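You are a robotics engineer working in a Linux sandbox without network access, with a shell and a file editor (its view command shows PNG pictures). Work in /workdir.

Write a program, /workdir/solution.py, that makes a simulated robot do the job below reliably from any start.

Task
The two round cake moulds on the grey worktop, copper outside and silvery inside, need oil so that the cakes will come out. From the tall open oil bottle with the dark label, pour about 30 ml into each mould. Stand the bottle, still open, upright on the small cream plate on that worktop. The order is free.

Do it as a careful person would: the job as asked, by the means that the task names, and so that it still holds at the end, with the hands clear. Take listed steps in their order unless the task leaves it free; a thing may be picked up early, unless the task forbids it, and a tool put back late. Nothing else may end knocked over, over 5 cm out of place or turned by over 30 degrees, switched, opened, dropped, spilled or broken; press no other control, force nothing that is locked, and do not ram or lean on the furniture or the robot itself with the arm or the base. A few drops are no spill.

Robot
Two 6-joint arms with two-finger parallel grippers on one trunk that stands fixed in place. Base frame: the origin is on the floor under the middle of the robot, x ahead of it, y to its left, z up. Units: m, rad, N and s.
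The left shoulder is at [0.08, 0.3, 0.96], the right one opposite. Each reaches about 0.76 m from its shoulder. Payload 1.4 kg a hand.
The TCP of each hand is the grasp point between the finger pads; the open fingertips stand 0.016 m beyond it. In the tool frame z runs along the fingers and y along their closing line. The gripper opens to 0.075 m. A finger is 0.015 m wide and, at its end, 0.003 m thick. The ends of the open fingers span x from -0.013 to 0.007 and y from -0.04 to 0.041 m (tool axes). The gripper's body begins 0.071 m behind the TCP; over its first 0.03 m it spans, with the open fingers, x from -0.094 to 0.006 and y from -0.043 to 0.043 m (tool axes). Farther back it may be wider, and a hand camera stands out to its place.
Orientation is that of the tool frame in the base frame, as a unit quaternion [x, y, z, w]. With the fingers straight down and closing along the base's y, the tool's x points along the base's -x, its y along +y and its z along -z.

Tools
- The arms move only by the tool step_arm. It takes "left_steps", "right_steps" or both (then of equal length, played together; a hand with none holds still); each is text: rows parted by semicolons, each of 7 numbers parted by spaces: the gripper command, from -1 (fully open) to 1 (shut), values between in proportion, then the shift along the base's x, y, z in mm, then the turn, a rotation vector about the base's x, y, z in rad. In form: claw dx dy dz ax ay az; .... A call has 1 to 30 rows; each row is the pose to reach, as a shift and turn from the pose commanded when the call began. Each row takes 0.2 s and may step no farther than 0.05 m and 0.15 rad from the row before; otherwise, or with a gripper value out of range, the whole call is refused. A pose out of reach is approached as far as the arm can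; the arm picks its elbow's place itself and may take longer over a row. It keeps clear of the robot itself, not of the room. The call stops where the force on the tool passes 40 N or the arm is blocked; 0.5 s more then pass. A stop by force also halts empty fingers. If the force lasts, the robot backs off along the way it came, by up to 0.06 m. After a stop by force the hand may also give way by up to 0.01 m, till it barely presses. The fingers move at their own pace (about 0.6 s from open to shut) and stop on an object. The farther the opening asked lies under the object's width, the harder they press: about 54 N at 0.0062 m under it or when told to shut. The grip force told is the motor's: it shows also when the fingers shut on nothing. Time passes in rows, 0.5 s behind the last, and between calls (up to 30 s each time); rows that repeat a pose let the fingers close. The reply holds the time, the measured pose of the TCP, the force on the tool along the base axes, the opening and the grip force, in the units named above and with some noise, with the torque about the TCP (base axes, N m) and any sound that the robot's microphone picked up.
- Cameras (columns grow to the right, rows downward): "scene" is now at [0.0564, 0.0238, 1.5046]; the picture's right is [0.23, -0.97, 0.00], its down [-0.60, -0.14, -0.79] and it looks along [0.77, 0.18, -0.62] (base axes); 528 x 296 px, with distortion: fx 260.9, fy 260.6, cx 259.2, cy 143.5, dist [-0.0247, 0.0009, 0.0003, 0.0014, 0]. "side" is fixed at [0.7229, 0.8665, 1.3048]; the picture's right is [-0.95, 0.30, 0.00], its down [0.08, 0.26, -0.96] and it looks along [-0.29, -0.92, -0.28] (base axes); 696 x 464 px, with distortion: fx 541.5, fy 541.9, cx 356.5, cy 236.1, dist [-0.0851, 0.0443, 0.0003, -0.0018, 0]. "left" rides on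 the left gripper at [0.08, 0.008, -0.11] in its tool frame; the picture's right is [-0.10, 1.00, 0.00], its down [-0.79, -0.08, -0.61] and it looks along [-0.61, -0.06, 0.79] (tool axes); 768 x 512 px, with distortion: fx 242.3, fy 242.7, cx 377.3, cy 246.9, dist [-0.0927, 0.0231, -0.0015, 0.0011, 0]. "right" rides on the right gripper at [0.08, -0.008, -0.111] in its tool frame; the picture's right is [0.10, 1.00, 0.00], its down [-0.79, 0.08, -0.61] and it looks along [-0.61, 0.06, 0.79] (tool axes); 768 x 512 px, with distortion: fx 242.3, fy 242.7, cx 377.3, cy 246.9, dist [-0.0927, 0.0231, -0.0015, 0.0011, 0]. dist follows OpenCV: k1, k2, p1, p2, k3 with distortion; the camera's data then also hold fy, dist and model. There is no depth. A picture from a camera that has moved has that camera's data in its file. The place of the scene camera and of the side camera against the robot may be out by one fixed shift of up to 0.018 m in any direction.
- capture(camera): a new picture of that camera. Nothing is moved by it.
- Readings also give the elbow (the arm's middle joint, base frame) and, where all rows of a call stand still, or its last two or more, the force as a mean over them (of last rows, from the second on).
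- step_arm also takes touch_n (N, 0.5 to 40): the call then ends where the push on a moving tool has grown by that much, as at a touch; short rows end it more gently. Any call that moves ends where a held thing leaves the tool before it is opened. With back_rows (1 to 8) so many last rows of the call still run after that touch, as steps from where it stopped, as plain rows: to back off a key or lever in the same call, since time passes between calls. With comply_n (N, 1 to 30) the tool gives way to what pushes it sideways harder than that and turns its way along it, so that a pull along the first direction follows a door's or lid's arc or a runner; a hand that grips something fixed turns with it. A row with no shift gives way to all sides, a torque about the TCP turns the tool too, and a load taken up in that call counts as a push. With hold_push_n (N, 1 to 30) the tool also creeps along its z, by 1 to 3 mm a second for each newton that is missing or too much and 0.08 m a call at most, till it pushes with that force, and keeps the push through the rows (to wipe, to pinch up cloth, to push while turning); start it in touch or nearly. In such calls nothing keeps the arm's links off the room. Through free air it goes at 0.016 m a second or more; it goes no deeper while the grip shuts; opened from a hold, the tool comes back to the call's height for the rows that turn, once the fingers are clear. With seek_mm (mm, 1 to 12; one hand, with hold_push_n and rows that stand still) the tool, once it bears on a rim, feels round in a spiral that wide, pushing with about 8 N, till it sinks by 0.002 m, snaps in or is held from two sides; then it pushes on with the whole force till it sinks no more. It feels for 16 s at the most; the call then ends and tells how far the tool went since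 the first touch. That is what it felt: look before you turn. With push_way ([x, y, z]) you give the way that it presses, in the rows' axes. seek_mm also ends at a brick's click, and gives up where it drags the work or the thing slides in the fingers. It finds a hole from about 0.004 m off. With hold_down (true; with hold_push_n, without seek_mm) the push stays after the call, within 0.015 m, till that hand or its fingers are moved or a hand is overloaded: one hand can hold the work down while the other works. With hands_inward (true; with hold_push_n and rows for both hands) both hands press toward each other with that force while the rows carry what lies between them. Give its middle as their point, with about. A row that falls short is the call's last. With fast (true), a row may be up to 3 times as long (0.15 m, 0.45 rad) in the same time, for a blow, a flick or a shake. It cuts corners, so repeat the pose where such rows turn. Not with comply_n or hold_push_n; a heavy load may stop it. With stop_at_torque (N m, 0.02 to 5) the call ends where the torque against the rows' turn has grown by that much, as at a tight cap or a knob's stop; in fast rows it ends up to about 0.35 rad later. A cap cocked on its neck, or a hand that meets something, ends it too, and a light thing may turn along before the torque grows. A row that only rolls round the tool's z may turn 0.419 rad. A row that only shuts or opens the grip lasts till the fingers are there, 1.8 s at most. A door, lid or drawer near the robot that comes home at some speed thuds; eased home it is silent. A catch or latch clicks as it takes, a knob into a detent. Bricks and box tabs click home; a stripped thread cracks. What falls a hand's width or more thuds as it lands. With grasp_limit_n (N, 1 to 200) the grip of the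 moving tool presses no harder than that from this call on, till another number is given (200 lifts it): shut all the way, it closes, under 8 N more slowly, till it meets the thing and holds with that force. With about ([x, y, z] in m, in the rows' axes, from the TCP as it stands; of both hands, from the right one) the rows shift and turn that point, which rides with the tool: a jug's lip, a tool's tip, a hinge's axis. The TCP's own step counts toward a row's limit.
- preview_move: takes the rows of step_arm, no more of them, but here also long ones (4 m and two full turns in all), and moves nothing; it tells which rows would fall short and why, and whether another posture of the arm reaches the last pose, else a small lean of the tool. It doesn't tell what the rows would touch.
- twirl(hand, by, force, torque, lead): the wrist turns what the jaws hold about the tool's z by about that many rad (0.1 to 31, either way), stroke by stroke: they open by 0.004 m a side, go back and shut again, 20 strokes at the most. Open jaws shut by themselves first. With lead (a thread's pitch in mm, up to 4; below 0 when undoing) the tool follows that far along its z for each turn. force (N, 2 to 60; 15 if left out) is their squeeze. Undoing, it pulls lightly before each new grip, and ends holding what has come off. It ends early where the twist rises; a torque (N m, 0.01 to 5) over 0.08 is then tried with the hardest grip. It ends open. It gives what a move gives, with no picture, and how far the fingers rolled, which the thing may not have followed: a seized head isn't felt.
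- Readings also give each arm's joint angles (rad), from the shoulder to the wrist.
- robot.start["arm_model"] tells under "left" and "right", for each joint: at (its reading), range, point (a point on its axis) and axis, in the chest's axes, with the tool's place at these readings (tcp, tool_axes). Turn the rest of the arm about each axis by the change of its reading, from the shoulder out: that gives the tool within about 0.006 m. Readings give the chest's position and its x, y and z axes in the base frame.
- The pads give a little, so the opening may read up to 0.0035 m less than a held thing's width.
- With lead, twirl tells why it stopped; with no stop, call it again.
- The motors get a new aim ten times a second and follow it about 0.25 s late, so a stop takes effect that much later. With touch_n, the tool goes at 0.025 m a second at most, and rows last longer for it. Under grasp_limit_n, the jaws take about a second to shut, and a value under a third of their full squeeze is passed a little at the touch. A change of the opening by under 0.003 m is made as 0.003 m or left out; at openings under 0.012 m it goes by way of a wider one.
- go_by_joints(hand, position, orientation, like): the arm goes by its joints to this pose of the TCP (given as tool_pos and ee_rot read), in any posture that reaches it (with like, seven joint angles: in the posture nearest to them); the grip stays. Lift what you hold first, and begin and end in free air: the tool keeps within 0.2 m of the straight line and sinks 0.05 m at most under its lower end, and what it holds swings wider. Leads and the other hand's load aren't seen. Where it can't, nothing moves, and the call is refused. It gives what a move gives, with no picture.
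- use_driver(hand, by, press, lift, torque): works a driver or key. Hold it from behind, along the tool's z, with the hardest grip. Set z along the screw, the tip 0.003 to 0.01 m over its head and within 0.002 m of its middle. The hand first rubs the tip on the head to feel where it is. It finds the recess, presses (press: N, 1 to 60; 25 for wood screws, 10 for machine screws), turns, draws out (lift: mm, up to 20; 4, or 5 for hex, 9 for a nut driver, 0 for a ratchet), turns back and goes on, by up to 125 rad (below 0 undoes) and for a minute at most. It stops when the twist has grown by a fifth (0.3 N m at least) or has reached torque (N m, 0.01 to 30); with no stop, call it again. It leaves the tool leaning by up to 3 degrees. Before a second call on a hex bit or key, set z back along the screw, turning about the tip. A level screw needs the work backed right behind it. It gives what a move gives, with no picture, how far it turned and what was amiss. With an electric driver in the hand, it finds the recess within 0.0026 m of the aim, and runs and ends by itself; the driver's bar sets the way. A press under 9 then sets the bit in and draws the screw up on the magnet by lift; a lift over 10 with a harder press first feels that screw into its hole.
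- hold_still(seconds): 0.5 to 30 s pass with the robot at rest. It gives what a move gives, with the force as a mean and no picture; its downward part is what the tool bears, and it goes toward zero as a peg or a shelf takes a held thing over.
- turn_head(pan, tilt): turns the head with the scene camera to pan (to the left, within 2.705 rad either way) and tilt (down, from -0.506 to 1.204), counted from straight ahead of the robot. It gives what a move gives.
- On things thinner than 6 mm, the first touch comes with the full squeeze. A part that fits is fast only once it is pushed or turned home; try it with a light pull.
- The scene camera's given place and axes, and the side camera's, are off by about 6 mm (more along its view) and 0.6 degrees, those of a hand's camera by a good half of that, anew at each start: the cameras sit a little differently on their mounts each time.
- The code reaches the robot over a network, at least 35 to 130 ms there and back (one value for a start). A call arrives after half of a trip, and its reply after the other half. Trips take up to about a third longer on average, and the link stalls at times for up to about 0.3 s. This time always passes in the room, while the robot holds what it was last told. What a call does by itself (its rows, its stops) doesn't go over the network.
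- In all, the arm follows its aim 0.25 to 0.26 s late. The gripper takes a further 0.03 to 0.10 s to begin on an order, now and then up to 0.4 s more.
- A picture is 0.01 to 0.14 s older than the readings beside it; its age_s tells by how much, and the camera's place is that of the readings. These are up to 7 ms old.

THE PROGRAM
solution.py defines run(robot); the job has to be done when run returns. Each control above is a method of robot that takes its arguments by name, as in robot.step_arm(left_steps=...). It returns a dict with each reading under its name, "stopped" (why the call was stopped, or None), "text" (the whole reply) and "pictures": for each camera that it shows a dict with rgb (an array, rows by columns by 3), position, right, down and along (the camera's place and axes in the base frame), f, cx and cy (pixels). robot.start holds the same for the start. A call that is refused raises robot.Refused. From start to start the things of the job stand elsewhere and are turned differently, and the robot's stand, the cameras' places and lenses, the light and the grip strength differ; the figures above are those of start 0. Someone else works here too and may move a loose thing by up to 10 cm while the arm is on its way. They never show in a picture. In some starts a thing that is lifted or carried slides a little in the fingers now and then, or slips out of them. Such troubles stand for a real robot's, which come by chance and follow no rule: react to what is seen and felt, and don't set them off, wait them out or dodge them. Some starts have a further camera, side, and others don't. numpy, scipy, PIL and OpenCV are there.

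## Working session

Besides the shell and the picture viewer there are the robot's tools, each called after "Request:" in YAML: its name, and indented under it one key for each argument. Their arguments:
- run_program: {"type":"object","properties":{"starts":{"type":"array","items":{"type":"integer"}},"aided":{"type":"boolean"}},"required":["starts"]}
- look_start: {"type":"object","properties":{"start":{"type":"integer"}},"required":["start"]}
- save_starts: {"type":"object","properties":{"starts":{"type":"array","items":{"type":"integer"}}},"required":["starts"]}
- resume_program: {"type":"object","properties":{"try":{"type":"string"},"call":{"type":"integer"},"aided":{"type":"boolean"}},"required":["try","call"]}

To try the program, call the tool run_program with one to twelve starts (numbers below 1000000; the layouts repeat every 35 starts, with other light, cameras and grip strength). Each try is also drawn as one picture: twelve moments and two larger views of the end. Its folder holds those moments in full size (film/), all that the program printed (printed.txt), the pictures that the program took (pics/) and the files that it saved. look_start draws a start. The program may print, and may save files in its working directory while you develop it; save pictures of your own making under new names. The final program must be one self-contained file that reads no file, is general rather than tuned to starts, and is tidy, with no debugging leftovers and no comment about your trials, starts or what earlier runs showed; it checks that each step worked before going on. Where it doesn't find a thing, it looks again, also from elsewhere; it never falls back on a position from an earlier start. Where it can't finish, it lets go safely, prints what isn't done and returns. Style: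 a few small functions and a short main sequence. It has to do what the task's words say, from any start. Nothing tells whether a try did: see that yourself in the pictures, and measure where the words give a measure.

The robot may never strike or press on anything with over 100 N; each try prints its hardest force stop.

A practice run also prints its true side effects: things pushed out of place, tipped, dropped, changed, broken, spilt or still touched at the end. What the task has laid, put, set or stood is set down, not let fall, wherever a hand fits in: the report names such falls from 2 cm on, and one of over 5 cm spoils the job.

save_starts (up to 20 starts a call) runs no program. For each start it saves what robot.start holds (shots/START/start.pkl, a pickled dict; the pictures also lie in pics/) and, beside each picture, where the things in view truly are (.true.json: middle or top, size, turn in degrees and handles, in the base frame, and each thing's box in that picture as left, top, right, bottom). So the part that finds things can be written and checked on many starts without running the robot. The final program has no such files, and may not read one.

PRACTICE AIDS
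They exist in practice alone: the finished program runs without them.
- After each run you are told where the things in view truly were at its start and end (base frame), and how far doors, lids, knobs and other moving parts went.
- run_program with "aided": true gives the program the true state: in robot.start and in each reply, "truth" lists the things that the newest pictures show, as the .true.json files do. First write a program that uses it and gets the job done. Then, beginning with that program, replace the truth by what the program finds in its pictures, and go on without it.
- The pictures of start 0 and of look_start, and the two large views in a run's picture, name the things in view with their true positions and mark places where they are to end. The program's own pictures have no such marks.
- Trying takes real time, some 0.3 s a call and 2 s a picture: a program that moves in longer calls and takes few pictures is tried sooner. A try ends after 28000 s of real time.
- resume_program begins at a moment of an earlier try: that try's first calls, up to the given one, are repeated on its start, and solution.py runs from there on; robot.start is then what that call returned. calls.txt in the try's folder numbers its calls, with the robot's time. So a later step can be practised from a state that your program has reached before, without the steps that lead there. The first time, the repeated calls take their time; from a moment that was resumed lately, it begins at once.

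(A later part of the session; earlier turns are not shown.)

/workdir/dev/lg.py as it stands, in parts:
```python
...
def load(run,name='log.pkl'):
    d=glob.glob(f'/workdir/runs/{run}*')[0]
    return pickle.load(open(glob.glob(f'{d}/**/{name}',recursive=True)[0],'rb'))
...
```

```bash
cd /workdir; ls; ls dev runs; cat dev/vis.py
```

```text
dev
pics
runs
shots
solution.py
start0
dev:
base.py
cap.py
exp.py
g1.py
g2.py
g3.py
g4.py
held.py
jl.py
kin.py
lay.py
lg.py
m1.png
m2.png
mk.sh
mont.py
plot.py
reach.py
show.py
summ.py
t1.py
t2.py
t3.py
t4.py
t5.py
t6.py
t7.py
vis.py

runs:
003_start0
004_start0
005_start0
006_start10
006_start14
006_start16
006_start25
006_start29
006_start8
007_start16
008_start16
009_start10
010_start29
011_start10
import cv2, numpy as np
from scipy.spatial.transform import Rotation as Rot
from scipy.optimize import least_squares
UP=np.array([0,0,1.0])
class View:
    def __init__(s,pic):
        s.rgb=np.asarray(pic['rgb']);s.at=np.array(pic['position'],float)
        s.axes=Rot.from_matrix(np.array([pic['right'],pic['down'],pic['along']]).T).as_matrix()
        s.K=np.array([[pic['f'],0,pic['cx']],[0,pic.get('fy',pic['f']),pic['cy']],[0,0,1]])
        s.dist=np.array(pic.get('dist',np.zeros(5)),float)
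    def pixels(s,P):
        c=(np.asarray(P)-s.at)@s.axes
        z=np.maximum(c[...,2],1e-3);x=c[...,0]/z;y=c[...,1]/z
        r=np.minimum(x*x+y*y,9);k1,k2,p1,p2,k3=s.dist
        g=1+r*(k1+r*(k2+r*k3))
        return np.stack([s.K[0,0]*(x*g+2*p1*x*y+p2*(r+2*x*x))+s.K[0,2],s.K[1,1]*(y*g+2*p2*x*y+p1*(r+2*y*y))+s.K[1,2]],-1)
    def rays(s,uv):
        xy=cv2.undistortPointsIter(np.asarray(uv,float).reshape(-1,1,2),s.K,s.dist,None,None,(3,40,1e-4))[:,0]
        d=np.c_[xy,np.ones(len(xy))]@s.axes.T
        return d/np.linalg.norm(d,axis=1,keepdims=True)
    def sample(s,P,img=None):
        uv=s.pixels(P).astype(np.float32)
        img=s.rgb.astype(np.float32) if img is None else img
        return cv2.remap(img,uv[...,0],uv[...,1],cv2.INTER_LINEAR,borderMode=cv2.BORDER_CONSTANT,borderValue=(np.nan,)*3)
def manhattan(v,prior=None,hand=False,span=8):
    g=cv2.cvtColor(v.rgb,cv2.COLOR_RGB2GRAY)
    seg=cv2.createLineSegmentDetector().detect(g)[0][:,0]
    ln=np.hypot(seg[:,0]-seg[:,2],seg[:,1]-seg[:,3]);keep=ln>20
    if hand:
        x,y=(((seg[:,:2]+seg[:,2:])/2-v.K[:2,2])/v.K[0,0]).T
        keep&=np.abs(x)>np.where(y>-0.2,0.8,0.5)
    seg=seg[keep];ln=ln[keep]
    n=np.cross(v.rays(seg[:,:2]),v.rays(seg[:,2:]));n/=np.linalg.norm(n,axis=1,keepdims=True)
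    prior=np.zeros(3) if prior is None else prior
    g=np.radians(np.arange(-span,span+0.1,1.0));G=prior+np.stack(np.meshgrid(g,g,g),-1).reshape(-1,3)
    e=np.abs(n@Rot.from_rotvec(G).as_matrix().transpose(0,2,1)).min(2)
    d=G[np.argmax(np.exp(-(e/0.015)**2)@ln)]
    for sc in(0.012,0.008,0.005,0.005):
        m=Rot.from_rotvec(d).apply(n);k=np.abs(m).argmin(1);r=m[np.arange(len(m)),k];J=np.cross(m,np.eye(3)[k])
        w=ln/50/(1+(r/sc)**2)**2;pw=(0.004/np.radians(span/3))**2
        d=d+np.linalg.solve((J.T*w)@J+pw*np.eye(3),-(J.T*w)@r+pw*(prior-d))
    return d
FINGER=np.array([[-0.019,0.0375,-0.009],[-0.007,0.0375,0.011],[0.006,0.0375,0.016],[0.006,0.039,0.016],[0.006,0.043,-0.008],[0.006,0.052,-0.035]])
def cube(half,step):
    g=np.arange(-half,half+1e-9,step);return np.stack(np.meshgrid(g,g,g),-1).reshape(-1,3)
def mount_shift(v,p,R):
    t=np.r_[np.linspace(0,1.9,10),2.5,np.linspace(3.05,5,10)]
    line=np.stack([np.interp(t,np.arange(6),c) for c in FINGER.T],1)
    out=np.where(t[:,None]<2,[0,-1,0],np.where(t[:,None]>3,[0,1,0],[0,0,2.5]))
    line,out=(np.r_[a,a*[1,-1,1]] for a in(line,out))
    g=logimg(v).mean(2);best=np.zeros(3)
    for half,step in((0.012,0.001),(0.0015,0.00025)):
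        S=best+cube(half,step);w=step*0.7+0.0005
        a,b=(v.sample(p+(line+k*w*out-S[:,None])@R.as_matrix().T,g) for k in(1,-1))
        sc=np.tanh((a-b)/1.0).mean(1);best=S[sc.argmax()]
    return best,sc.max()
TOP=0.89
PROFILE=np.array([[0,0.028],[0.005,0.031],[0.21,0.031],[0.225,0.0295],[0.24,0.025],[0.255,0.018],[0.27,0.0125],[0.338,0.012]])
def logimg(v):
    L=np.log(v.rgb.astype(np.float32)+6)
    c=L-L.mean(2,keepdims=True);lit=(v.rgb.min(2)>45)&(v.rgb.max(2)<230)
    return L-np.median(c[lit&(np.abs(c).max(2)<0.15)],axis=0).astype(np.float32)
def outline(v,foot,axis,z,out):
    """points at height z on the outline, pushed out by `out` (in radii); shape (n, 2*len(z), 3)"""
    u=foot-v.at;u=u-axis*(u*axis).sum(-1,keepdims=True);D=np.linalg.norm(u,axis=-1,keepdims=True)
    w=np.cross(u/D,axis);r=np.interp(z,*PROFILE.T)
    r=r/np.sqrt(np.maximum(1-(r/D)**2,0.3))
    mid=foot[:,None]+z[:,None]*axis[...,None,:]
    side=(r*out[0]+out[1]*np.linalg.norm(mid-v.at,axis=-1)/v.K[0,0])[...,None]*w[:,None]
    return np.concatenate([mid-side,mid+side],1)
def edge_score(v,L,foot,axis,z,px=1.2):
    a=v.sample(outline(v,foot,axis,z,(1,-px)),L);b=v.sample(outline(v,foot,axis,z,(1,px)),L)
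    return np.nan_to_num(np.tanh(np.abs(a-b).mean(-1)/0.2)).mean(1)
def amber(L):
    r,g,b=np.moveaxis(L,-1,0)
    return np.clip(np.minimum(g-b,2*(r-g)+0.1)/0.3,0,1)*np.clip((1.6*(g-b)-(r-g))/0.15,0,1)
def bottle_score(v,L,foot):
    A=amber(L);zo=np.linspace(0.012,0.044,5);zl=np.linspace(0.06,0.18,10)
    def mean(img,z,outs):
        s=np.concatenate([v.sample(outline(v,foot,UP,z,(o,0)),img) for o in outs],1)
        return np.nansum(s,1)/np.maximum(np.isfinite(s).sum(1),0.3*s.shape[1])
    oil=mean(A,zo,(0.2,0.5,0.8))-mean(A,zo,(1.3,1.6))
    grey=L.mean(2);dark=np.clip((np.percentile(grey,60)-0.5-grey)/0.5,0,1)
    label=mean(dark,zl,(0.2,0.5,0.8))
    edge=edge_score(v,L,foot,UP,np.linspace(0.01,0.33,33))
    return oil,label,edge
def grid(c,half,step,z=TOP):
    xs=np.arange(-half[0],half[0]+1e-6,step);ys=np.arange(-half[1],half[1]+1e-6,step)
    return np.stack(np.broadcast_arrays(c[0]+xs[:,None],c[1]+ys[None,:],z),-1).reshape(-1,3)
def bottle_total(v,L,foot):
    o,l,e=bottle_score(v,L,foot);return np.sqrt(np.clip(o,0,0.6))*np.sqrt(np.clip(l,0,0.5))*e
def find_bottle(v,c,half):
    L=logimg(v);G=grid(c,half,0.004);s=bottle_total(v,L,G);best=G[s.argmax()]
    G=grid(best,(0.012,0.012),0.0007);e=edge_score(v,L,G,UP,np.linspace(0.01,0.21,65))
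    return G[e.argmax()],s.max(),e.max()
def trued(pic):
    v=View(pic);v.turn=Rot.from_rotvec(manhattan(v));v.axes=v.turn.as_matrix()@v.axes;return v
def ring(v,c,r,z,a0=-np.pi,a1=np.pi,n=32):
    d=v.at-c;a=np.arctan2(d[:,1],d[:,0])[:,None]+np.linspace(a0,a1,n,endpoint=a1-a0<6)
    return c[:,None]+np.stack([r*np.cos(a),r*np.sin(a),np.full_like(a,z)],-1)
def copper(L):
    r,g,b=np.moveaxis(L,-1,0)
    return np.clip((r-g-0.05)/0.2,0,1)*np.clip((1.3*(r-g)-(g-b))/0.1,0,1)
def contrast(v,L,P,Q,scale=0.2): return np.nan_to_num(np.tanh(np.abs(v.sample(P,L)-v.sample(Q,L)).mean(-1)/scale)).mean(1)
def mould_parts(v,L,c):
    C=copper(L);m=lambda P:np.nan_to_num(v.sample(P,C)).mean(1)
    wall=np.mean([m(ring(v,c,0.044+0.44*z,z,-0.8,0.8,7)) for z in(0.012,0.03,0.05,0.068)],0)
    rest=np.maximum(m(ring(v,c,0.06,0,-0.8,0.8,7)),m(ring(v,c,0.062,0.082,n=12)))
    rim=contrast(v,L,ring(v,c,0.076,0.082),ring(v,c,0.085,0.082))
    g=L.mean(2)
    floor=np.nan_to_num(np.tanh((v.sample(ring(v,c,0.037,0.003,1.7,4.6,12),g)-v.sample(ring(v,c,0.047,0.003,1.7,4.6,12),g))/0.3)).mean(1)
    return wall-rest,rim,floor
def mould_score(v,L,c):
    w,r,f=mould_parts(v,L,c);return np.sqrt(np.clip(w,0,0.5))*(r+0.5*np.clip(f,0,1))
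def plate_score(v,L,c):
    g=L.mean(2);s=lambda r:v.sample(ring(v,c,r,0.021),g)
    inner=np.concatenate([s(r) for r in(0.02,0.04,0.07)],1)
    step=np.nan_to_num(np.tanh((s(0.085)-s(0.095))/0.25)).mean(1)
    even=np.nan_to_num(np.exp(-((inner-np.median(s(0.082),axis=1)[:,None])/0.5)**2)).mean(1)
    return np.clip(step,0,1)*even
def find(v,score,c,half,n=1,step=0.005):
    L=logimg(v);G=grid(c,half,step);s=score(v,L,G);out=[]
    for _ in range(n):
        F=grid(G[s.argmax()],(step*1.5,)*2,0.001);f=score(v,L,F);out.append((F[f.argmax()],f.max()))
        s[np.linalg.norm(G-out[-1][0],axis=1)<0.13]=0
    return out
```

```bash
cd /workdir; cat dev/held.py; cat dev/base.py
```

```text
from vis import *
from scipy.ndimage import maximum_filter1d
RB,RI=0.031,0.029
LABEL=np.array([0.053,0.187]);WRAP=np.radians(100)
def unit(a): return a/np.linalg.norm(a,axis=-1,keepdims=True)
def facing(v,foot,axis):
    u=v.at-foot;u=u-axis*(u@axis);return unit(u),np.cross(axis,unit(u)),np.linalg.norm(u)
def wall(v,foot,axis,a,z,r=RB):
    u,w,_=facing(v,foot,axis);a,z=np.broadcast_arrays(a,z)
    return foot+r*(np.cos(a)[...,None]*u+np.sin(a)[...,None]*w)+z[...,None]*axis
def opposite(D,a):
    dx,dy=RB*np.cos(a)-D,RB*np.sin(a);t=(D*D-RB*RB)/(dx*dx+dy*dy)
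    return np.arctan2(t*dy,D+t*dx),t
def fit_sides(v,L,foot,axis,z0,z1,reach=0.006,skew=20,pull=0.0):
    u,w,D=facing(v,foot,axis);w=w/np.sqrt(1-(RB/D)**2);px=D/v.K[0,0]/4
    n=int(reach/px);k=np.arange(-n,n+60);z=np.linspace(z0,z1,60);t=np.linspace(-0.5,0.5,60);slopes=np.arange(-skew,skew+1)
    normals=[];sc=[]
    for side in(-1,1):
        S=v.sample(foot+z[:,None,None]*axis+side*(RB+px*np.arange(-n-15,n+75))[:,None]*w,L)
        G=np.nan_to_num(np.tanh(np.abs(S[:,6:]-S[:,:-6]).mean(-1)/0.15))
        Hh=np.array([G[np.arange(60)[:,None],k+n+12+np.rint(m*t).astype(int)[:,None]].mean(0) for m in slopes])
        beyond=maximum_filter1d(Hh,41,axis=1)[:,30:2*n+30]
        Hh=cv2.blur(Hh,(3,1));Hh=Hh[:,:2*n]-0.5*Hh[:,9:2*n+9]-0.5*beyond
        Hh=Hh-pull*(np.abs(k[:2*n])+np.abs(slopes)[:,None])*px/0.001
        m,i=np.unravel_index(Hh.argmax(),Hh.shape);sc.append(Hh.max())
        ends=foot+z[[0,-1],None]*axis+side*(RB+px*(k[i]+slopes[m]*t[[0,-1]]))[:,None]*w-v.at
        normals.append(unit(np.cross(*ends)))
    a=unit(np.cross(*normals));a*=np.sign(a@axis)
    c=v.at+np.linalg.solve(np.array([*normals,a]),[RB*np.sign(m@(foot-v.at)) for m in normals]+[a@(foot-v.at)])
    return c,a,min(sc)
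ACROSS=np.arcsin(np.linspace(-0.88,0.88,48))
def label_steps(v,L,foot,axis,z):
    """(near/far wall, height, column): how much lighter it is below than above, and how amber below"""
    D=facing(v,foot,axis)[2];px=D/v.K[0,0];a=np.r_[ACROSS,opposite(D,ACROSS)[0]]
    f=lambda k:v.sample(wall(v,foot,axis,a,z[:,None]+k*px),L)
    below=f(-3)
    step=0.6*np.tanh((f(-0.8)-f(0.8))[...,0]/0.7)+0.4*np.tanh((below-f(3))[...,0]/0.7)
    return np.nan_to_num(step),np.nan_to_num(below[...,0]-below[...,2])
def label_cover(D,phi):
    near,far=(np.cos(a-np.asarray(phi)[...,None])>np.cos(WRAP) for a in(ACROSS,opposite(D,ACROSS)[0]))
    return np.concatenate([near,far&~near],-1)/len(ACROSS)
def fit_standing(v,L,foot,reach=0.025):
    u,w,D=facing(v,foot,UP);phis=np.radians(np.arange(0,360,5));s=np.arange(-0.022,0.022,0.0005);best=(-9,)
    for d in np.arange(-reach,reach,0.001):
        f=foot+d*u;both=label_steps(v,L,f,UP,LABEL[0]+s)[0]-label_steps(v,L,f,UP,LABEL[1]+s)[0]
        S=(both-0.5)@label_cover(D-d,phis).T;i,k=np.unravel_index(S.argmax(),S.shape)
        best=max(best,(S.max(),d,s[i],phis[k]))
    sc,d,s,phi=best
    G=foot+d*u+s*UP+np.arange(-0.005,0.005,0.0002)[:,None]*w
    e=edge_score(v,L,G,UP,np.linspace(0.02,0.26,65))
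    return G[e.argmax()],phi,sc,e.max()
def label_edge(v,L,foot,axis,phi,z):
    wt=label_cover(facing(v,foot,axis)[2],phi);far=np.arange(len(wt))>=len(ACROSS)
    step,amber=label_steps(v,L,foot,axis,z)
    if wt[~far].sum()>0.5*wt[far].sum(): return step[:,~far]@wt[~far]/wt[~far].sum()
    return (step*np.clip(1.2-amber/0.5,0.3,1))[:,far]@wt[far]/wt[far].sum()
def oil_score(v,L,foot,axis,up,levels):
    C=np.tanh(np.clip(L[...,0]-L[...,2],0,None)/0.8)
    a=np.linspace(-1.05,1.05,90);rim=wall(v,foot,axis,a,0,RI+0.0007)-foot
    P=foot+rim+(levels[:,None]-rim@up/(axis@up))[...,None]*axis
    u=facing(v,foot,axis)[0];d=unit(up-u*(up@u))
    f=lambda k:np.nan_to_num(v.sample(P-k*d,C)-v.sample(P+k*d,C))
    return (f(0.0004)+0.5*f(0.001)).mean(1),P
import time, pickle, numpy as np
from scipy.spatial.transform import Rotation as Rot
np.set_printoptions(precision=3,suppress=True,linewidth=160)
UP=np.array([0,0,1.0])
STIFF=np.array([80,80,80,80,10,10,10.0])
LOG=[]
def level(yaw,pitch=0.0,roll=0.0):
    return Rot.from_euler('ZYX',[yaw,pitch,roll])*Rot.from_euler('Y',np.pi/2)
class Arm:
    def __init__(s,robot,hand,grip=-1,load=0.0):
        s.robot=robot;s.hand=hand;s.r=robot.start;s.grip=grip;s.load=load
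        st=robot.start if 'arm_model' in robot.start else pickle.load(open('/workdir/shots/0/start.pkl','rb'))
        s.m={k:np.array(v) for k,v in st['arm_model'][hand].items()};s.chest=np.array(st['chest position'])
        if hand+'_tool_pos' not in s.r: s.r=robot.hold_still(seconds=0.5)
        s.goal=(s.p,s.R);s.trim=np.zeros(6);s.cmd=s.command(s.p,s.R,s.load,s.trim)
    @property
    def p(s): return np.array(s.r[s.hand+'_tool_pos'])
    @property
    def R(s): return Rot.from_quat(s.r[s.hand+'_ee_rot'])
    @property
    def q(s): return np.array(s.r[s.hand+'_joint angles'])
    def chain(s,q):
        R,t,A,P=np.eye(3),s.chest,[],[]
        for a,p,turn in zip(s.m['axis'],s.m['point'],Rot.from_rotvec(s.m['axis']*(q-s.m['at'])[:,None]).as_matrix()):
            A.append(R@a);P.append(R@p+t)
            t=t+R@(p-turn@p);R=R@turn
        tcp=R@s.m['tcp']+t
        return tcp,Rot.from_matrix(R@s.m['tool_axes'].T),np.c_[np.cross(A,tcp-np.array(P)),A].T
    def solve(s,p,R,q=None):
        q=s.q if q is None else q
        for _ in range(30):
            pp,RR,J=s.chain(q);e=np.r_[p-pp,(R*RR.inv()).as_rotvec()]
            if np.abs(e).max()<5e-4: break
            dq=J.T@np.linalg.solve(J@J.T+1e-4*np.eye(6),e)
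            q=np.clip(q+dq/max(1,np.abs(dq).max()/0.4),*s.m['range'].T)
        return q,J,np.abs(e).max()
    def command(s,p,R,load,trim):
        d=trim.copy()
        if load:
            q,J,_=s.solve(p,R);d+=J@(J[2]*load/STIFF)
        return p+d[:3],Rot.from_rotvec(d[3:])*R
    def send(s,poses,**kw):
        rows=';'.join(' '.join(f'{x:.5f}' for x in [s.grip,*((p-s.cmd[0])*1000),*(R*s.cmd[1].inv()).as_rotvec()]) for p,R in poses)
        s.r=s.robot.step_arm(**{s.hand+'_steps':rows},**kw)
        s.cmd=poses[-1]
        LOG.append(dict(kind='move',hand=s.hand,cmd=(s.cmd[0],s.cmd[1].as_quat()),load=s.load,r={k:v for k,v in s.r.items() if k!='text'}))
        return s.r
    def error(s): return np.r_[s.goal[0]-s.p,(s.goal[1]*s.R.inv()).as_rotvec()]
    def move(s,p=None,R=None,v=0.03,w=0.1,n=1,off=(0,0,0),load=None,trim=None,**kw):
        p0,R0=s.goal;R=R0 if R is None else R
        p0=p0+R0.apply(off);p=p0 if p is None else np.array(p,float)
        load=s.load if load is None else load;trim=s.trim if trim is None else trim
        rv=(R*R0.inv()).as_rotvec()
        n=int(max(n,np.ceil(np.linalg.norm(p-p0)/v),np.ceil(np.linalg.norm(rv)/w),np.ceil(abs(load-s.load))))
        P=[]
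        for f in np.arange(1,n+1)/n:
            Rk=Rot.from_rotvec(rv*f)*R0
            s.goal=(p0+(p-p0)*f-Rk.apply(off),Rk)
            P.append(s.command(*s.goal,s.load+(load-s.load)*f,s.trim+(trim-s.trim)*f))
        s.load,s.trim=load,trim
        s.send(P,**kw);e=s.error()
        print(s.hand,n,'t',s.r['time_s'],'err',-e[:3]*1000,-np.degrees(e[3:]),s.r['stopped'] or '','F',s.r[s.hand+'_wrist_force'],'op',s.r[s.hand+'_opening'])
    def settle(s,tol=0.003,tries=3):
        for _ in range(tries):
            e=s.error()
            if np.linalg.norm(e[:3])<tol and np.linalg.norm(e[3:])<tol*4: break
            s.move(trim=s.trim+0.8*e)
    def roll(s,angle,w=0.1,n=1,hold=0):
        n=int(max(n,np.ceil(abs(angle)/w)));c=np.array([-0.044,0,0])
        def turned(pose,a):
            R=pose[1]*Rot.from_rotvec([0,0,a]);return pose[0]+pose[1].apply(c)-R.apply(c),R
        P=[turned(s.cmd,angle*k/n) for k in range(1,n+1)]
        s.goal=turned(s.goal,angle);s.send(P+P[-1:]*hold)
        print('roll t',s.r['time_s'],'tilt %.2f'%s.tilt,s.q)
    @property
    def tilt(s): return np.degrees(np.arccos(-s.R.apply([1,0,0])[2]))
def snap(robot,cam,tag=''):
    r=robot.capture(camera=cam);b=things(r,'oil bottle')
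    LOG.append(dict(kind='pic',cam=cam,tag=tag,pic=r['pictures'][cam],truth=r.get('truth')))
    print('  pic',len([l for l in LOG if l['kind']=='pic'])-1,cam,tag,[(t['centre'],t['tilt'],t['foot_top_z']) for t in b]);return r
def dump(name='log.pkl'): pickle.dump(LOG,open(name,'wb'))
def watch(L,target,yaw,pitch,dist,up=0.2):
    R=level(yaw,pitch)
    d=R.apply([-np.sin(up),0,np.cos(up)])
    cam=np.array(target)-dist*d
    p=cam-R.apply([0.08,0.008,-0.11]);print('watch',p,L.solve(p,R)[::2])
    return L.move(p,R)
def things(r,name): return [t for t in r.get('truth',[]) if t['name']==name]
```

```bash
cd /workdir; cat dev/exp.py; cat dev/mk.sh; cat solution.py | tail -90
```

```text
class Hand(Arm):
    turn=None;mount=np.zeros(3)
    @property
    def T(s): return Rot.from_rotvec(np.zeros(3) if s.turn is None else s.turn)
    def go(s,p,R,**kw): s.move(p,s.T.inv()*R,trim=np.zeros(6),**kw)
    def look(s,tag='',mount=False):
        r=snap(s.robot,s.hand,tag);v=View(r['pictures'][s.hand])
        if mount: s.mount,sc=mount_shift(v,s.p,s.R);print('mount',s.mount*1000,sc)
        s.turn=manhattan(v,s.turn,True,8 if s.turn is None else 3);print('turn',np.degrees(s.turn))
        v.at=s.p+s.T.apply(v.at-s.p+s.R.apply(s.mount));v.axes=s.T.as_matrix()@v.axes
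        LOG[-1].update(at=v.at,axes=v.axes,p=s.p,R=(s.T*s.R).as_quat(),turn=s.turn,mount=s.mount,q=s.q,t=s.r['time_s'])
        return v
PITCH=np.radians(4);H=0.127
def bpose(yaw,tilt=0,lean=0): return Rot.from_euler('ZYX',[yaw,lean,-tilt])*level(0,PITCH)
def along(z): return level(0,PITCH).inv().apply([0,0,z-H])
def head(robot,tag):
    r=snap(robot,'scene',tag);return trued(r['pictures']['scene']),r
def terr(r,p,name): return min([(p-t['centre'])[:2]*1000 for t in r['truth'] if name in t['name']] or [np.zeros(2)],key=np.linalg.norm).round()
def survey(v,r):
    b,sc,e=find_bottle(v,(0.68,-0.05),(0.22,0.45))
    M=find(v,mould_score,(0.65,0),(0.25,0.55),3);Pl=find(v,plate_score,(0.65,0),(0.25,0.55),2)
    print('SURVEY B',terr(r,b,'oil'),'%.2f'%sc,'M',*['%s %.2f'%(terr(r,p,'mould'),f) for p,f in M[:2]],'(%.2f)'%M[2][1],'P',terr(r,Pl[0][0],'plate'),'%.2f (%.2f)'%(Pl[0][1],Pl[1][1]))
    return b,sorted([p for p,f in M[:2]],key=lambda p:p[1]),Pl[0][0]
def pick(robot):
    A=Hand(robot,'right');L=Hand(robot,'left')
    A.move([0.31,-0.36,0.98]);A.go([0.36,-0.38,1.12],level(0.5,0.85))
    L.move([0.31,0.33,0.95]);L.move([0.26,0.46,0.97])
    robot.turn_head(pan=0.0,tilt=0.72)
    b,M,P=survey(*head(robot,'survey'))
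    A.look('over')
    yaw=np.arctan2(b[1]+0.3,b[0]-0.06)*0.6;u=np.array([np.cos(yaw),np.sin(yaw),0])
    A.go(b-0.19*u+(H+0.02)*UP,level(yaw,PITCH));v=A.look('far',True)
    b,sc,e=find_bottle(v,b,(0.11,0.11));print('FAR',sc,e,terr(LOG[-1],b,'oil'))
    A.go(b-0.075*u+(H+0.01)*UP,level(yaw,PITCH));A.settle();v=A.look('near')
    b,sc,e=find_bottle(v,b,(0.02,0.02));print('NEAR',sc,e,terr(LOG[-1],b,'oil'))
    A.move(b-0.055*u+H*UP,A.T.inv()*level(yaw,PITCH));A.settle(0.002)
    A.move(b+0.002*u+H*UP,v=0.015);A.settle(0.002);A.look('in')
    A.grip=1;A.move(n=5);A.look('shut')
    A.move(load=5.6);A.go(A.goal[0]+[0,0,0.08],bpose(yaw),v=0.015);A.look('lifted')
    return A,L,M,P
def gauge_pics(A,m,yaw,tag,combos):
    p=m+Rot.from_euler('Z',yaw).apply([0,-0.21,0.235])
    for tilt,lean in combos:
        A.go(p,bpose(yaw,np.radians(tilt),np.radians(lean)));A.move(n=5);A.look(f'{tag} {tilt} {lean}')
#!/bin/sh
cat /workdir/dev/base.py /workdir/dev/vis.py /workdir/dev/exp.py - > /workdir/solution.py
def plate_score(v,L,c):
    g=L.mean(2);s=lambda r:v.sample(ring(v,c,r,0.021),g)
    inner=np.concatenate([s(r) for r in(0.02,0.04,0.07)],1)
    step=np.nan_to_num(np.tanh((s(0.085)-s(0.095))/0.25)).mean(1)
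    even=np.nan_to_num(np.exp(-((inner-np.median(s(0.082),axis=1)[:,None])/0.5)**2)).mean(1)
    return np.clip(step,0,1)*even
def find(v,score,c,half,n=1,step=0.005):
    L=logimg(v);G=grid(c,half,step);s=score(v,L,G);out=[]
    for _ in range(n):
        F=grid(G[s.argmax()],(step*1.5,)*2,0.001);f=score(v,L,F);out.append((F[f.argmax()],f.max()))
        s[np.linalg.norm(G-out[-1][0],axis=1)<0.13]=0
    return out
class Hand(Arm):
    turn=None;mount=np.zeros(3)
    @property
    def T(s): return Rot.from_rotvec(np.zeros(3) if s.turn is None else s.turn)
    def go(s,p,R,**kw): s.move(p,s.T.inv()*R,trim=np.zeros(6),**kw)
    def look(s,tag='',mount=False):
        r=snap(s.robot,s.hand,tag);v=View(r['pictures'][s.hand])
        if mount: s.mount,sc=mount_shift(v,s.p,s.R);print('mount',s.mount*1000,sc)
        s.turn=manhattan(v,s.turn,True,8 if s.turn is None else 3);print('turn',np.degrees(s.turn))
        v.at=s.p+s.T.apply(v.at-s.p+s.R.apply(s.mount));v.axes=s.T.as_matrix()@v.axes
        LOG[-1].update(at=v.at,axes=v.axes,p=s.p,R=(s.T*s.R).as_quat(),turn=s.turn,mount=s.mount,q=s.q,t=s.r['time_s'])
        return v
PITCH=np.radians(4);H=0.127
def bpose(yaw,tilt=0,lean=0): return Rot.from_euler('ZYX',[yaw,lean,-tilt])*level(0,PITCH)
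def along(z): return level(0,PITCH).inv().apply([0,0,z-H])
def head(robot,tag):
    r=snap(robot,'scene',tag);return trued(r['pictures']['scene']),r
def terr(r,p,name): return min([(p-t['centre'])[:2]*1000 for t in r['truth'] if name in t['name']] or [np.zeros(2)],key=np.linalg.norm).round()
def survey(v,r):
    b,sc,e=find_bottle(v,(0.68,-0.05),(0.22,0.45))
    M=find(v,mould_score,(0.65,0),(0.25,0.55),3);Pl=find(v,plate_score,(0.65,0),(0.25,0.55),2)
    print('SURVEY B',terr(r,b,'oil'),'%.2f'%sc,'M',*['%s %.2f'%(terr(r,p,'mould'),f) for p,f in M[:2]],'(%.2f)'%M[2][1],'P',terr(r,Pl[0][0],'plate'),'%.2f (%.2f)'%(Pl[0][1],Pl[1][1]))
    return b,sorted([p for p,f in M[:2]],key=lambda p:p[1]),Pl[0][0]
def pick(robot):
    A=Hand(robot,'right');L=Hand(robot,'left')
    A.move([0.31,-0.36,0.98]);A.go([0.36,-0.38,1.12],level(0.5,0.85))
    L.move([0.31,0.33,0.95]);L.move([0.26,0.46,0.97])
    robot.turn_head(pan=0.0,tilt=0.72)
    b,M,P=survey(*head(robot,'survey'))
    A.look('over')
    yaw=np.arctan2(b[1]+0.3,b[0]-0.06)*0.6;u=np.array([np.cos(yaw),np.sin(yaw),0])
    A.go(b-0.19*u+(H+0.02)*UP,level(yaw,PITCH));v=A.look('far',True)
    b,sc,e=find_bottle(v,b,(0.11,0.11));print('FAR',sc,e,terr(LOG[-1],b,'oil'))
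    A.go(b-0.075*u+(H+0.01)*UP,level(yaw,PITCH));A.settle();v=A.look('near')
    b,sc,e=find_bottle(v,b,(0.02,0.02));print('NEAR',sc,e,terr(LOG[-1],b,'oil'))
    A.move(b-0.055*u+H*UP,A.T.inv()*level(yaw,PITCH));A.settle(0.002)
    A.move(b+0.002*u+H*UP,v=0.015);A.settle(0.002);A.look('in')
    A.grip=1;A.move(n=5);A.look('shut')
    A.move(load=5.6);A.go(A.goal[0]+[0,0,0.08],bpose(yaw),v=0.015);A.look('lifted')
    return A,L,M,P
def gauge_pics(A,m,yaw,tag,combos):
    p=m+Rot.from_euler('Z',yaw).apply([0,-0.21,0.235])
    for tilt,lean in combos:
        A.go(p,bpose(yaw,np.radians(tilt),np.radians(lean)));A.move(n=5);A.look(f'{tag} {tilt} {lean}')
import glob
def run(robot):
  try:
    best=[]
    for d in glob.glob('/workdir/runs/006_start*/log.pkl'):
        old=[l for l in pickle.load(open(d,'rb')) if l['kind']=='move' and l['hand']=='right' and l['load']>0][0]
        best.append((np.linalg.norm(np.array(old['r']['right_tool_pos'])-robot.start['right_tool_pos']),old))
    old=min(best,key=lambda x:x[0])[1]
    A=Hand(robot,'right',grip=1,load=5.6)
    A.cmd=(old['cmd'][0],Rot.from_quat(old['cmd'][1]));R0=A.R;p0=A.p
    f=open('out.txt','w')
    def rep(r,tag=''):
        qc=A.solve(*A.cmd)[0]
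        print(tag,'t %.1f d %.0f a %.1f r %.3f z %.3f'%(r['time_s'],1000*np.linalg.norm(A.cmd[0]-A.p),np.degrees((A.cmd[1]*A.R.inv()).magnitude()),np.linalg.norm(A.p[:2]-[0.06,-0.3]),A.p[2]),np.degrees(qc-A.q)[[1,3,4]].round(1),(r['stopped'] or '')[:60],file=f,flush=True)
        return r['stopped']
    def path(*W,v=0.035,hold=0,tag='',**kw):
        P=[];p0,R0=A.goal
        for p,R in W:
            p=np.array(p);rv=(R*R0.inv()).as_rotvec();n=int(max(1,np.ceil(np.linalg.norm(p-p0)/v),np.ceil(np.linalg.norm(rv)/0.1)))
            P+=[A.command(p0+(p-p0)*k/n,Rot.from_rotvec(rv*k/n)*R0,5.6,np.zeros(6)) for k in range(1,n+1)];p0,R0=p,R
        A.goal=(p0,R0);return rep(A.send(P+P[-1:]*hold,**kw),tag)
    path((A.p+[-0.01,0,0.06],A.R),((0.5,-0.25,1.15),level(0,0.07)))
    y=-1.3;R=level(y,0.07);at=lambda r,z:(np.array([0.06+r*np.cos(y),-0.3+r*np.sin(y),z]),R)
    path(at(0.5,1.15))
    def home():
        A.goal=at(0.45,1.15);A.cmd=A.command(*A.goal,5.6,np.zeros(6))
        A.r=robot.go_by_joints(hand='right',position=A.cmd[0].tolist(),orientation=A.cmd[1].as_quat().tolist());rep(A.r,'home')
    home()
    for tag,z0,z1,kw in (('a',1.15,1.07,{}),('b',1.15,1.07,dict(v=0.008)),('c',1.15,1.07,dict(hold=5)),('d',1.15,1.07,dict(comply_n=30)),('e',1.15,1.07,dict(touch_n=40)),('f',1.07,1.15,dict(comply_n=30)),('g',1.07,1.15,dict(fast=True)),('h',1.07,1.15,dict(v=0.008))):
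        for r in (0.62,0.70):
            if path(at(r,z0),at(r,z1),tag=tag+str(r),**{**kw,'v':max(kw.get('v',0.035),0.035)}) if 'v' not in kw else (path(at(r,z0),tag=' pre') or path(at(r,z1),tag=tag+str(r),**kw)):
                home();break
        else: path(at(0.45,1.15),tag=' back')
  finally: dump()
```

```bash
cd /workdir; cat dev/g1.py; echo ------; cat dev/g4.py; echo ------; cat dev/cap.py; echo -----; cat dev/lay.py; echo -----; cat dev/lg.py; echo ----; cat dev/plot.py; python -c "
import pickle,numpy as np
np.set_printoptions(precision=4,suppress=True,linewidth=150)
s=pickle.load(open('shots/0/start.pkl','rb'))
for k,v in s['arm_model']['right'].items(): print(k,np.array(v))
print(s.keys()); print(s['pictures']['right'].keys())"
```

```text
import sys;sys.path.insert(0,'/workdir/dev')
from lg import *; from vis import *
np.set_printoptions(precision=2,suppress=True,linewidth=170)
def toolview(l):
    v=View(l['pic']);R=Rot.from_quat(l['R']).as_matrix();v.at=(l['at']-l['p'])@R;v.axes=R.T@l['axes'];v.up=R[2];return v
PITCH=np.radians(4)
AX=np.array([-np.cos(PITCH),0,-np.sin(PITCH)])
if __name__=='__main__':
    ims=[];labs=[]
    for s,ns in ((10,(5,11,12)),(14,(5,11,12)),(25,(5,11,14)),(29,(5,11)),(16,(5,11))):
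      P=pics(f'006_start{s}')
      for n in ns:
        v=toolview(P[n]);z=np.linspace(-0.005,-0.1,200);o=np.linspace(-0.036,0.036,300)
        c=np.array([0,0,-0.002]);u=c-v.at;u-=AX*(u@AX);D=np.linalg.norm(u);w=np.cross(u/D,AX)
        Q=c+z[:,None,None]*AX+(o/np.sqrt(1-(0.03/D)**2))[None,:,None]*w
        im=np.nan_to_num(v.sample(Q)).astype(np.uint8)
        for k in (25,274): im[::8,k]=(255,0,0)
        ims.append(im);labs.append(f"{s} {P[n]['tag']}")
    mont(ims,'/workdir/dev/m1.png',4,1.4,None,labs)
------
from g1 import *;from held import *
H=0.127
def wview(l):
    v=View(l['pic']);v.at=l['at'];v.axes=l['axes'];return v
def gauge(l,phi,st,dbg=None):
    v=toolview(l);L=logimg(v)
    foot,ax,sc=fit_sides(v,L,st['foot'],st['ax'],H-0.09,H-0.008,pull=st['pull'])
    z=LABEL[0]+np.arange(-0.025,0.015,0.00005);e=label_edge(v,L,foot,ax,phi,z);s2=z[e.argmax()]-LABEL[0];e2=e[np.abs(z-z[e.argmax()])>0.003].max()
    if 'g' in l['tag']: st.update(foot=foot,ax=ax,pull=0.03)
    foot=foot+s2*ax
    lv=np.arange(0.0,0.1,0.0001);o,P=oil_score(v,L,foot,ax,v.up,lv);k=o.argmax()
    second=o[np.abs(lv-lv[k])>0.004].max()
    tcp=foot+ax*((-foot)@ax)
    return '%-9s sc %.2f y %4.1f z %5.1f roll %4.1f pit %3.1f s %5.2f e %.2f/%.2f V %5.1f o %.2f/%.2f'%(l['tag'],sc,tcp[1]*1e3,tcp[2]*1e3,np.degrees(ax[1]),np.degrees(np.arctan2(-ax[2],-ax[0])),s2*1e3,e.max(),e2,lv[k]*np.pi*RI**2*1e6,o[k],second)
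if __name__=='__main__':
  for s in sys.argv[1:]:
    P=pics(f'006_start{s}')
    for n in (2,3):
        v=wview(P[n]);L=logimg(v);b=[t for t in P[n]['truth'] if t['name']=='oil bottle'][0];f=np.r_[b['centre'][:2],0.89]
        c=find_bottle(v,f,(0.02,0.02))[0];c2,phi,sc,e=fit_standing(v,L,c)
        u=facing(v,f,UP)[0];tr=(b['yaw']-90-np.degrees(np.arctan2(u[1],u[0])))%360
        print('start',s,'phi %.0f true %.0f %.2f %.2f'%(np.degrees(phi),tr,sc,e),(c-f)[:2]*1e3,(c2-f)*1e3)
    st=dict(foot=np.array([0,0,-0.005])-H*AX,ax=AX,pull=0.01)
    for l in P[5:]:
        if l['cam']=='right' and l['tag'][:2] not in('90','po','pr','li') and l['tag'] in('shut','g0 35 0','g0 50 0','g1 50 0','g1 35 0','g2 50 0','g2 35 0'): print(gauge(l,phi,st))
------
from held import *
def capacity(tilt):
    z=np.arange(0.0005,0.338,0.001);r=np.interp(z,*PROFILE.T)-0.002
    t=np.radians(tilt)
    depth=(0.338-z)*np.cos(t)/np.sin(t)-r[-1]
    x=np.clip(depth/r,-1,1)
    return 1e3*np.sum(r*r*(np.arccos(-x)+x*np.sqrt(1-x*x)))
if __name__=='__main__': print([(t,round(capacity(t))) for t in range(86,103)])
-----
import json,glob,numpy as np
def layout(s):
    T=[]
    for f in glob.glob(f'/workdir/shots/{s}/**/*.true.json',recursive=True):
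        d=json.load(open(f));T+=d if isinstance(d,list) else d['things']
    g=lambda n:sorted({tuple(t['centre'][:2]) for t in T if t['name']==n},key=lambda p:p[1])
    dr=g('cutlery drawer');sh=np.array(dr[0])-[0.656,0.342] if dr else np.array(g('utensil drawer')[0])-[0.656,-0.061]
    return dict(b=np.array(g('oil bottle')[0]),m=np.array(g('copper cake mould')),p=np.array(g('dessert plate')[0]),sh=sh)
if __name__=='__main__':
    for s in range(35):
        l=layout(s);f=lambda a:' '.join('%6.3f'%x for x in np.ravel(a))
        print('%2d'%s,'sh',f(l['sh']),'b',f(l['b']-l['sh']),'m',f(l['m']-l['sh']),'p',f(l['p']-l['sh']))
-----
import sys,glob,pickle,numpy as np
sys.path.insert(0,'/workdir/dev')
from mont import mont
def load(run,name='log.pkl'):
    d=glob.glob(f'/workdir/runs/{run}*')[0]
    return pickle.load(open(glob.glob(f'{d}/**/{name}',recursive=True)[0],'rb'))
def pics(run): return [l for l in load(run) if l['kind']=='pic']
if __name__=='__main__':
    run,cols,scale,crop=sys.argv[1],int(sys.argv[2]),float(sys.argv[3]),sys.argv[4]
    crop=None if crop=='-' else tuple(map(int,crop.split(',')))
    P=pics(run);ims=[];labs=[]
    for n in map(int,sys.argv[5:]):
        a=P[n]['pic']['rgb']
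        if P[n]['cam'] in('left','right'): a=a[::-1,::-1].copy()
        ims.append(a);labs.append(f"{n} {P[n]['cam']} {P[n]['tag']}")
    mont(ims,'/workdir/dev/m1.png',cols,scale,crop,labs)
----
import numpy as np,cv2
COL=[(200,0,0),(0,140,0),(0,0,220),(0,140,220),(180,0,180),(150,150,0),(0,0,0),(120,120,120)]
def panel(curves,title='',w=600,h=200,xl=None,yl=None,dots=False):
    im=np.full((h,w,3),255,np.uint8)
    X=np.concatenate([c[0] for c in curves]);Y=np.concatenate([c[1] for c in curves])
    xl=xl or (np.nanmin(X),np.nanmax(X));yl=yl or (np.nanmin(Y),np.nanmax(Y))
    f=lambda x,y:np.stack([35+(np.array(x)-xl[0])/(xl[1]-xl[0]+1e-12)*(w-45),h-18-(np.nan_to_num(np.array(y,float))-yl[0])/(yl[1]-yl[0]+1e-12)*(h-30)],-1).round().astype(np.int32)
    def ticks(a,b):
        s=10**np.floor(np.log10((b-a)/4+1e-12));s*=min([k for k in(1,2,5,10) if (b-a)/(s*k)<=10]);return np.arange(np.ceil(a/s)*s,b,s)
    for x in ticks(*xl):
        p=f([x,x],yl);cv2.polylines(im,[p],0,(225,)*3);cv2.putText(im,'%g'%round(x,6),(p[0,0]-8,h-4),0,0.35,(0,0,0))
    for y in ticks(*yl):
        p=f(xl,[y,y]);cv2.polylines(im,[p],0,(225,)*3);cv2.putText(im,'%g'%round(y,6),(0,p[0,1]+3),0,0.35,(0,0,0))
    for k,c in enumerate(curves):
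        if dots:
            for p in f(c[0],c[1]): cv2.circle(im,tuple(map(int,p)),2,COL[k%8],-1)
        else: cv2.polylines(im,[f(c[0],c[1])],0,COL[k%8],1,cv2.LINE_AA)
        if len(c)>2: cv2.putText(im,c[2],(w-90,12+11*k),0,0.35,COL[k%8])
    cv2.putText(im,title,(40,10),0,0.4,(0,0,0));return im
def show(ims,cols):
    ims=ims+[np.full_like(ims[0],255)]*(-len(ims)%cols)
    cv2.imwrite('/workdir/dev/m1.png',np.vstack([np.hstack(ims[i:i+cols]) for i in range(0,len(ims),cols)]))
at [-0.0018  0.466   0.      1.6293  1.0434  1.5636 -0.0058]
range [[-2.5831  3.0194]
 [-1.5359  2.0595]
 [ 0.      0.    ]
 [ 0.0349  3.0543]
 [-1.5359  1.5359]
 [ 0.0349  3.1067]
 [-2.0595  2.0595]]
point [[ 0.06   -0.3    -0.0409]
 [ 0.08   -0.3     0.    ]
 [ 0.08   -0.3     0.    ]
 [ 0.1986 -0.3002  0.2358]
 [ 0.4407 -0.3006  0.1651]
 [ 0.4805 -0.3007  0.0912]
 [ 0.4411 -0.3004  0.0558]]
axis [[ 0.      0.      1.    ]
 [ 0.0017  1.      0.    ]
 [ 0.      0.      0.    ]
 [ 0.0017  1.      0.    ]
 [ 0.0017  1.      0.    ]
 [-1.      0.0017 -0.0029]
 [ 0.0029  0.0072 -1.    ]]
slides [False False False False False False False]
tcp [ 0.3975 -0.2996 -0.0753]
tool_axes [[-1.     -0.0042 -0.003 ]
 [-0.0042  1.      0.0072]
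 [ 0.0029  0.0072 -1.    ]]
dict_keys(['stopped', 'text', 'time_s', 'left_tool_pos', 'left_ee_rot', 'left_wrist_force', 'left_ft_torque', 'left_opening', 'left_grasp_force', 'left_joint angles', 'left_elbow', 'right_tool_pos', 'right_ee_rot', 'right_wrist_force', 'right_ft_torque', 'right_opening', 'right_grasp_force', 'right_joint angles', 'right_elbow', 'chest position', 'chest axes', 'head pan, tilt', 'pictures', 'arm_model'])
dict_keys(['position', 'right', 'down', 'along', 'f', 'cx', 'cy', 'fy', 'dist', 'model', 'age_s', 'rgb'])
```

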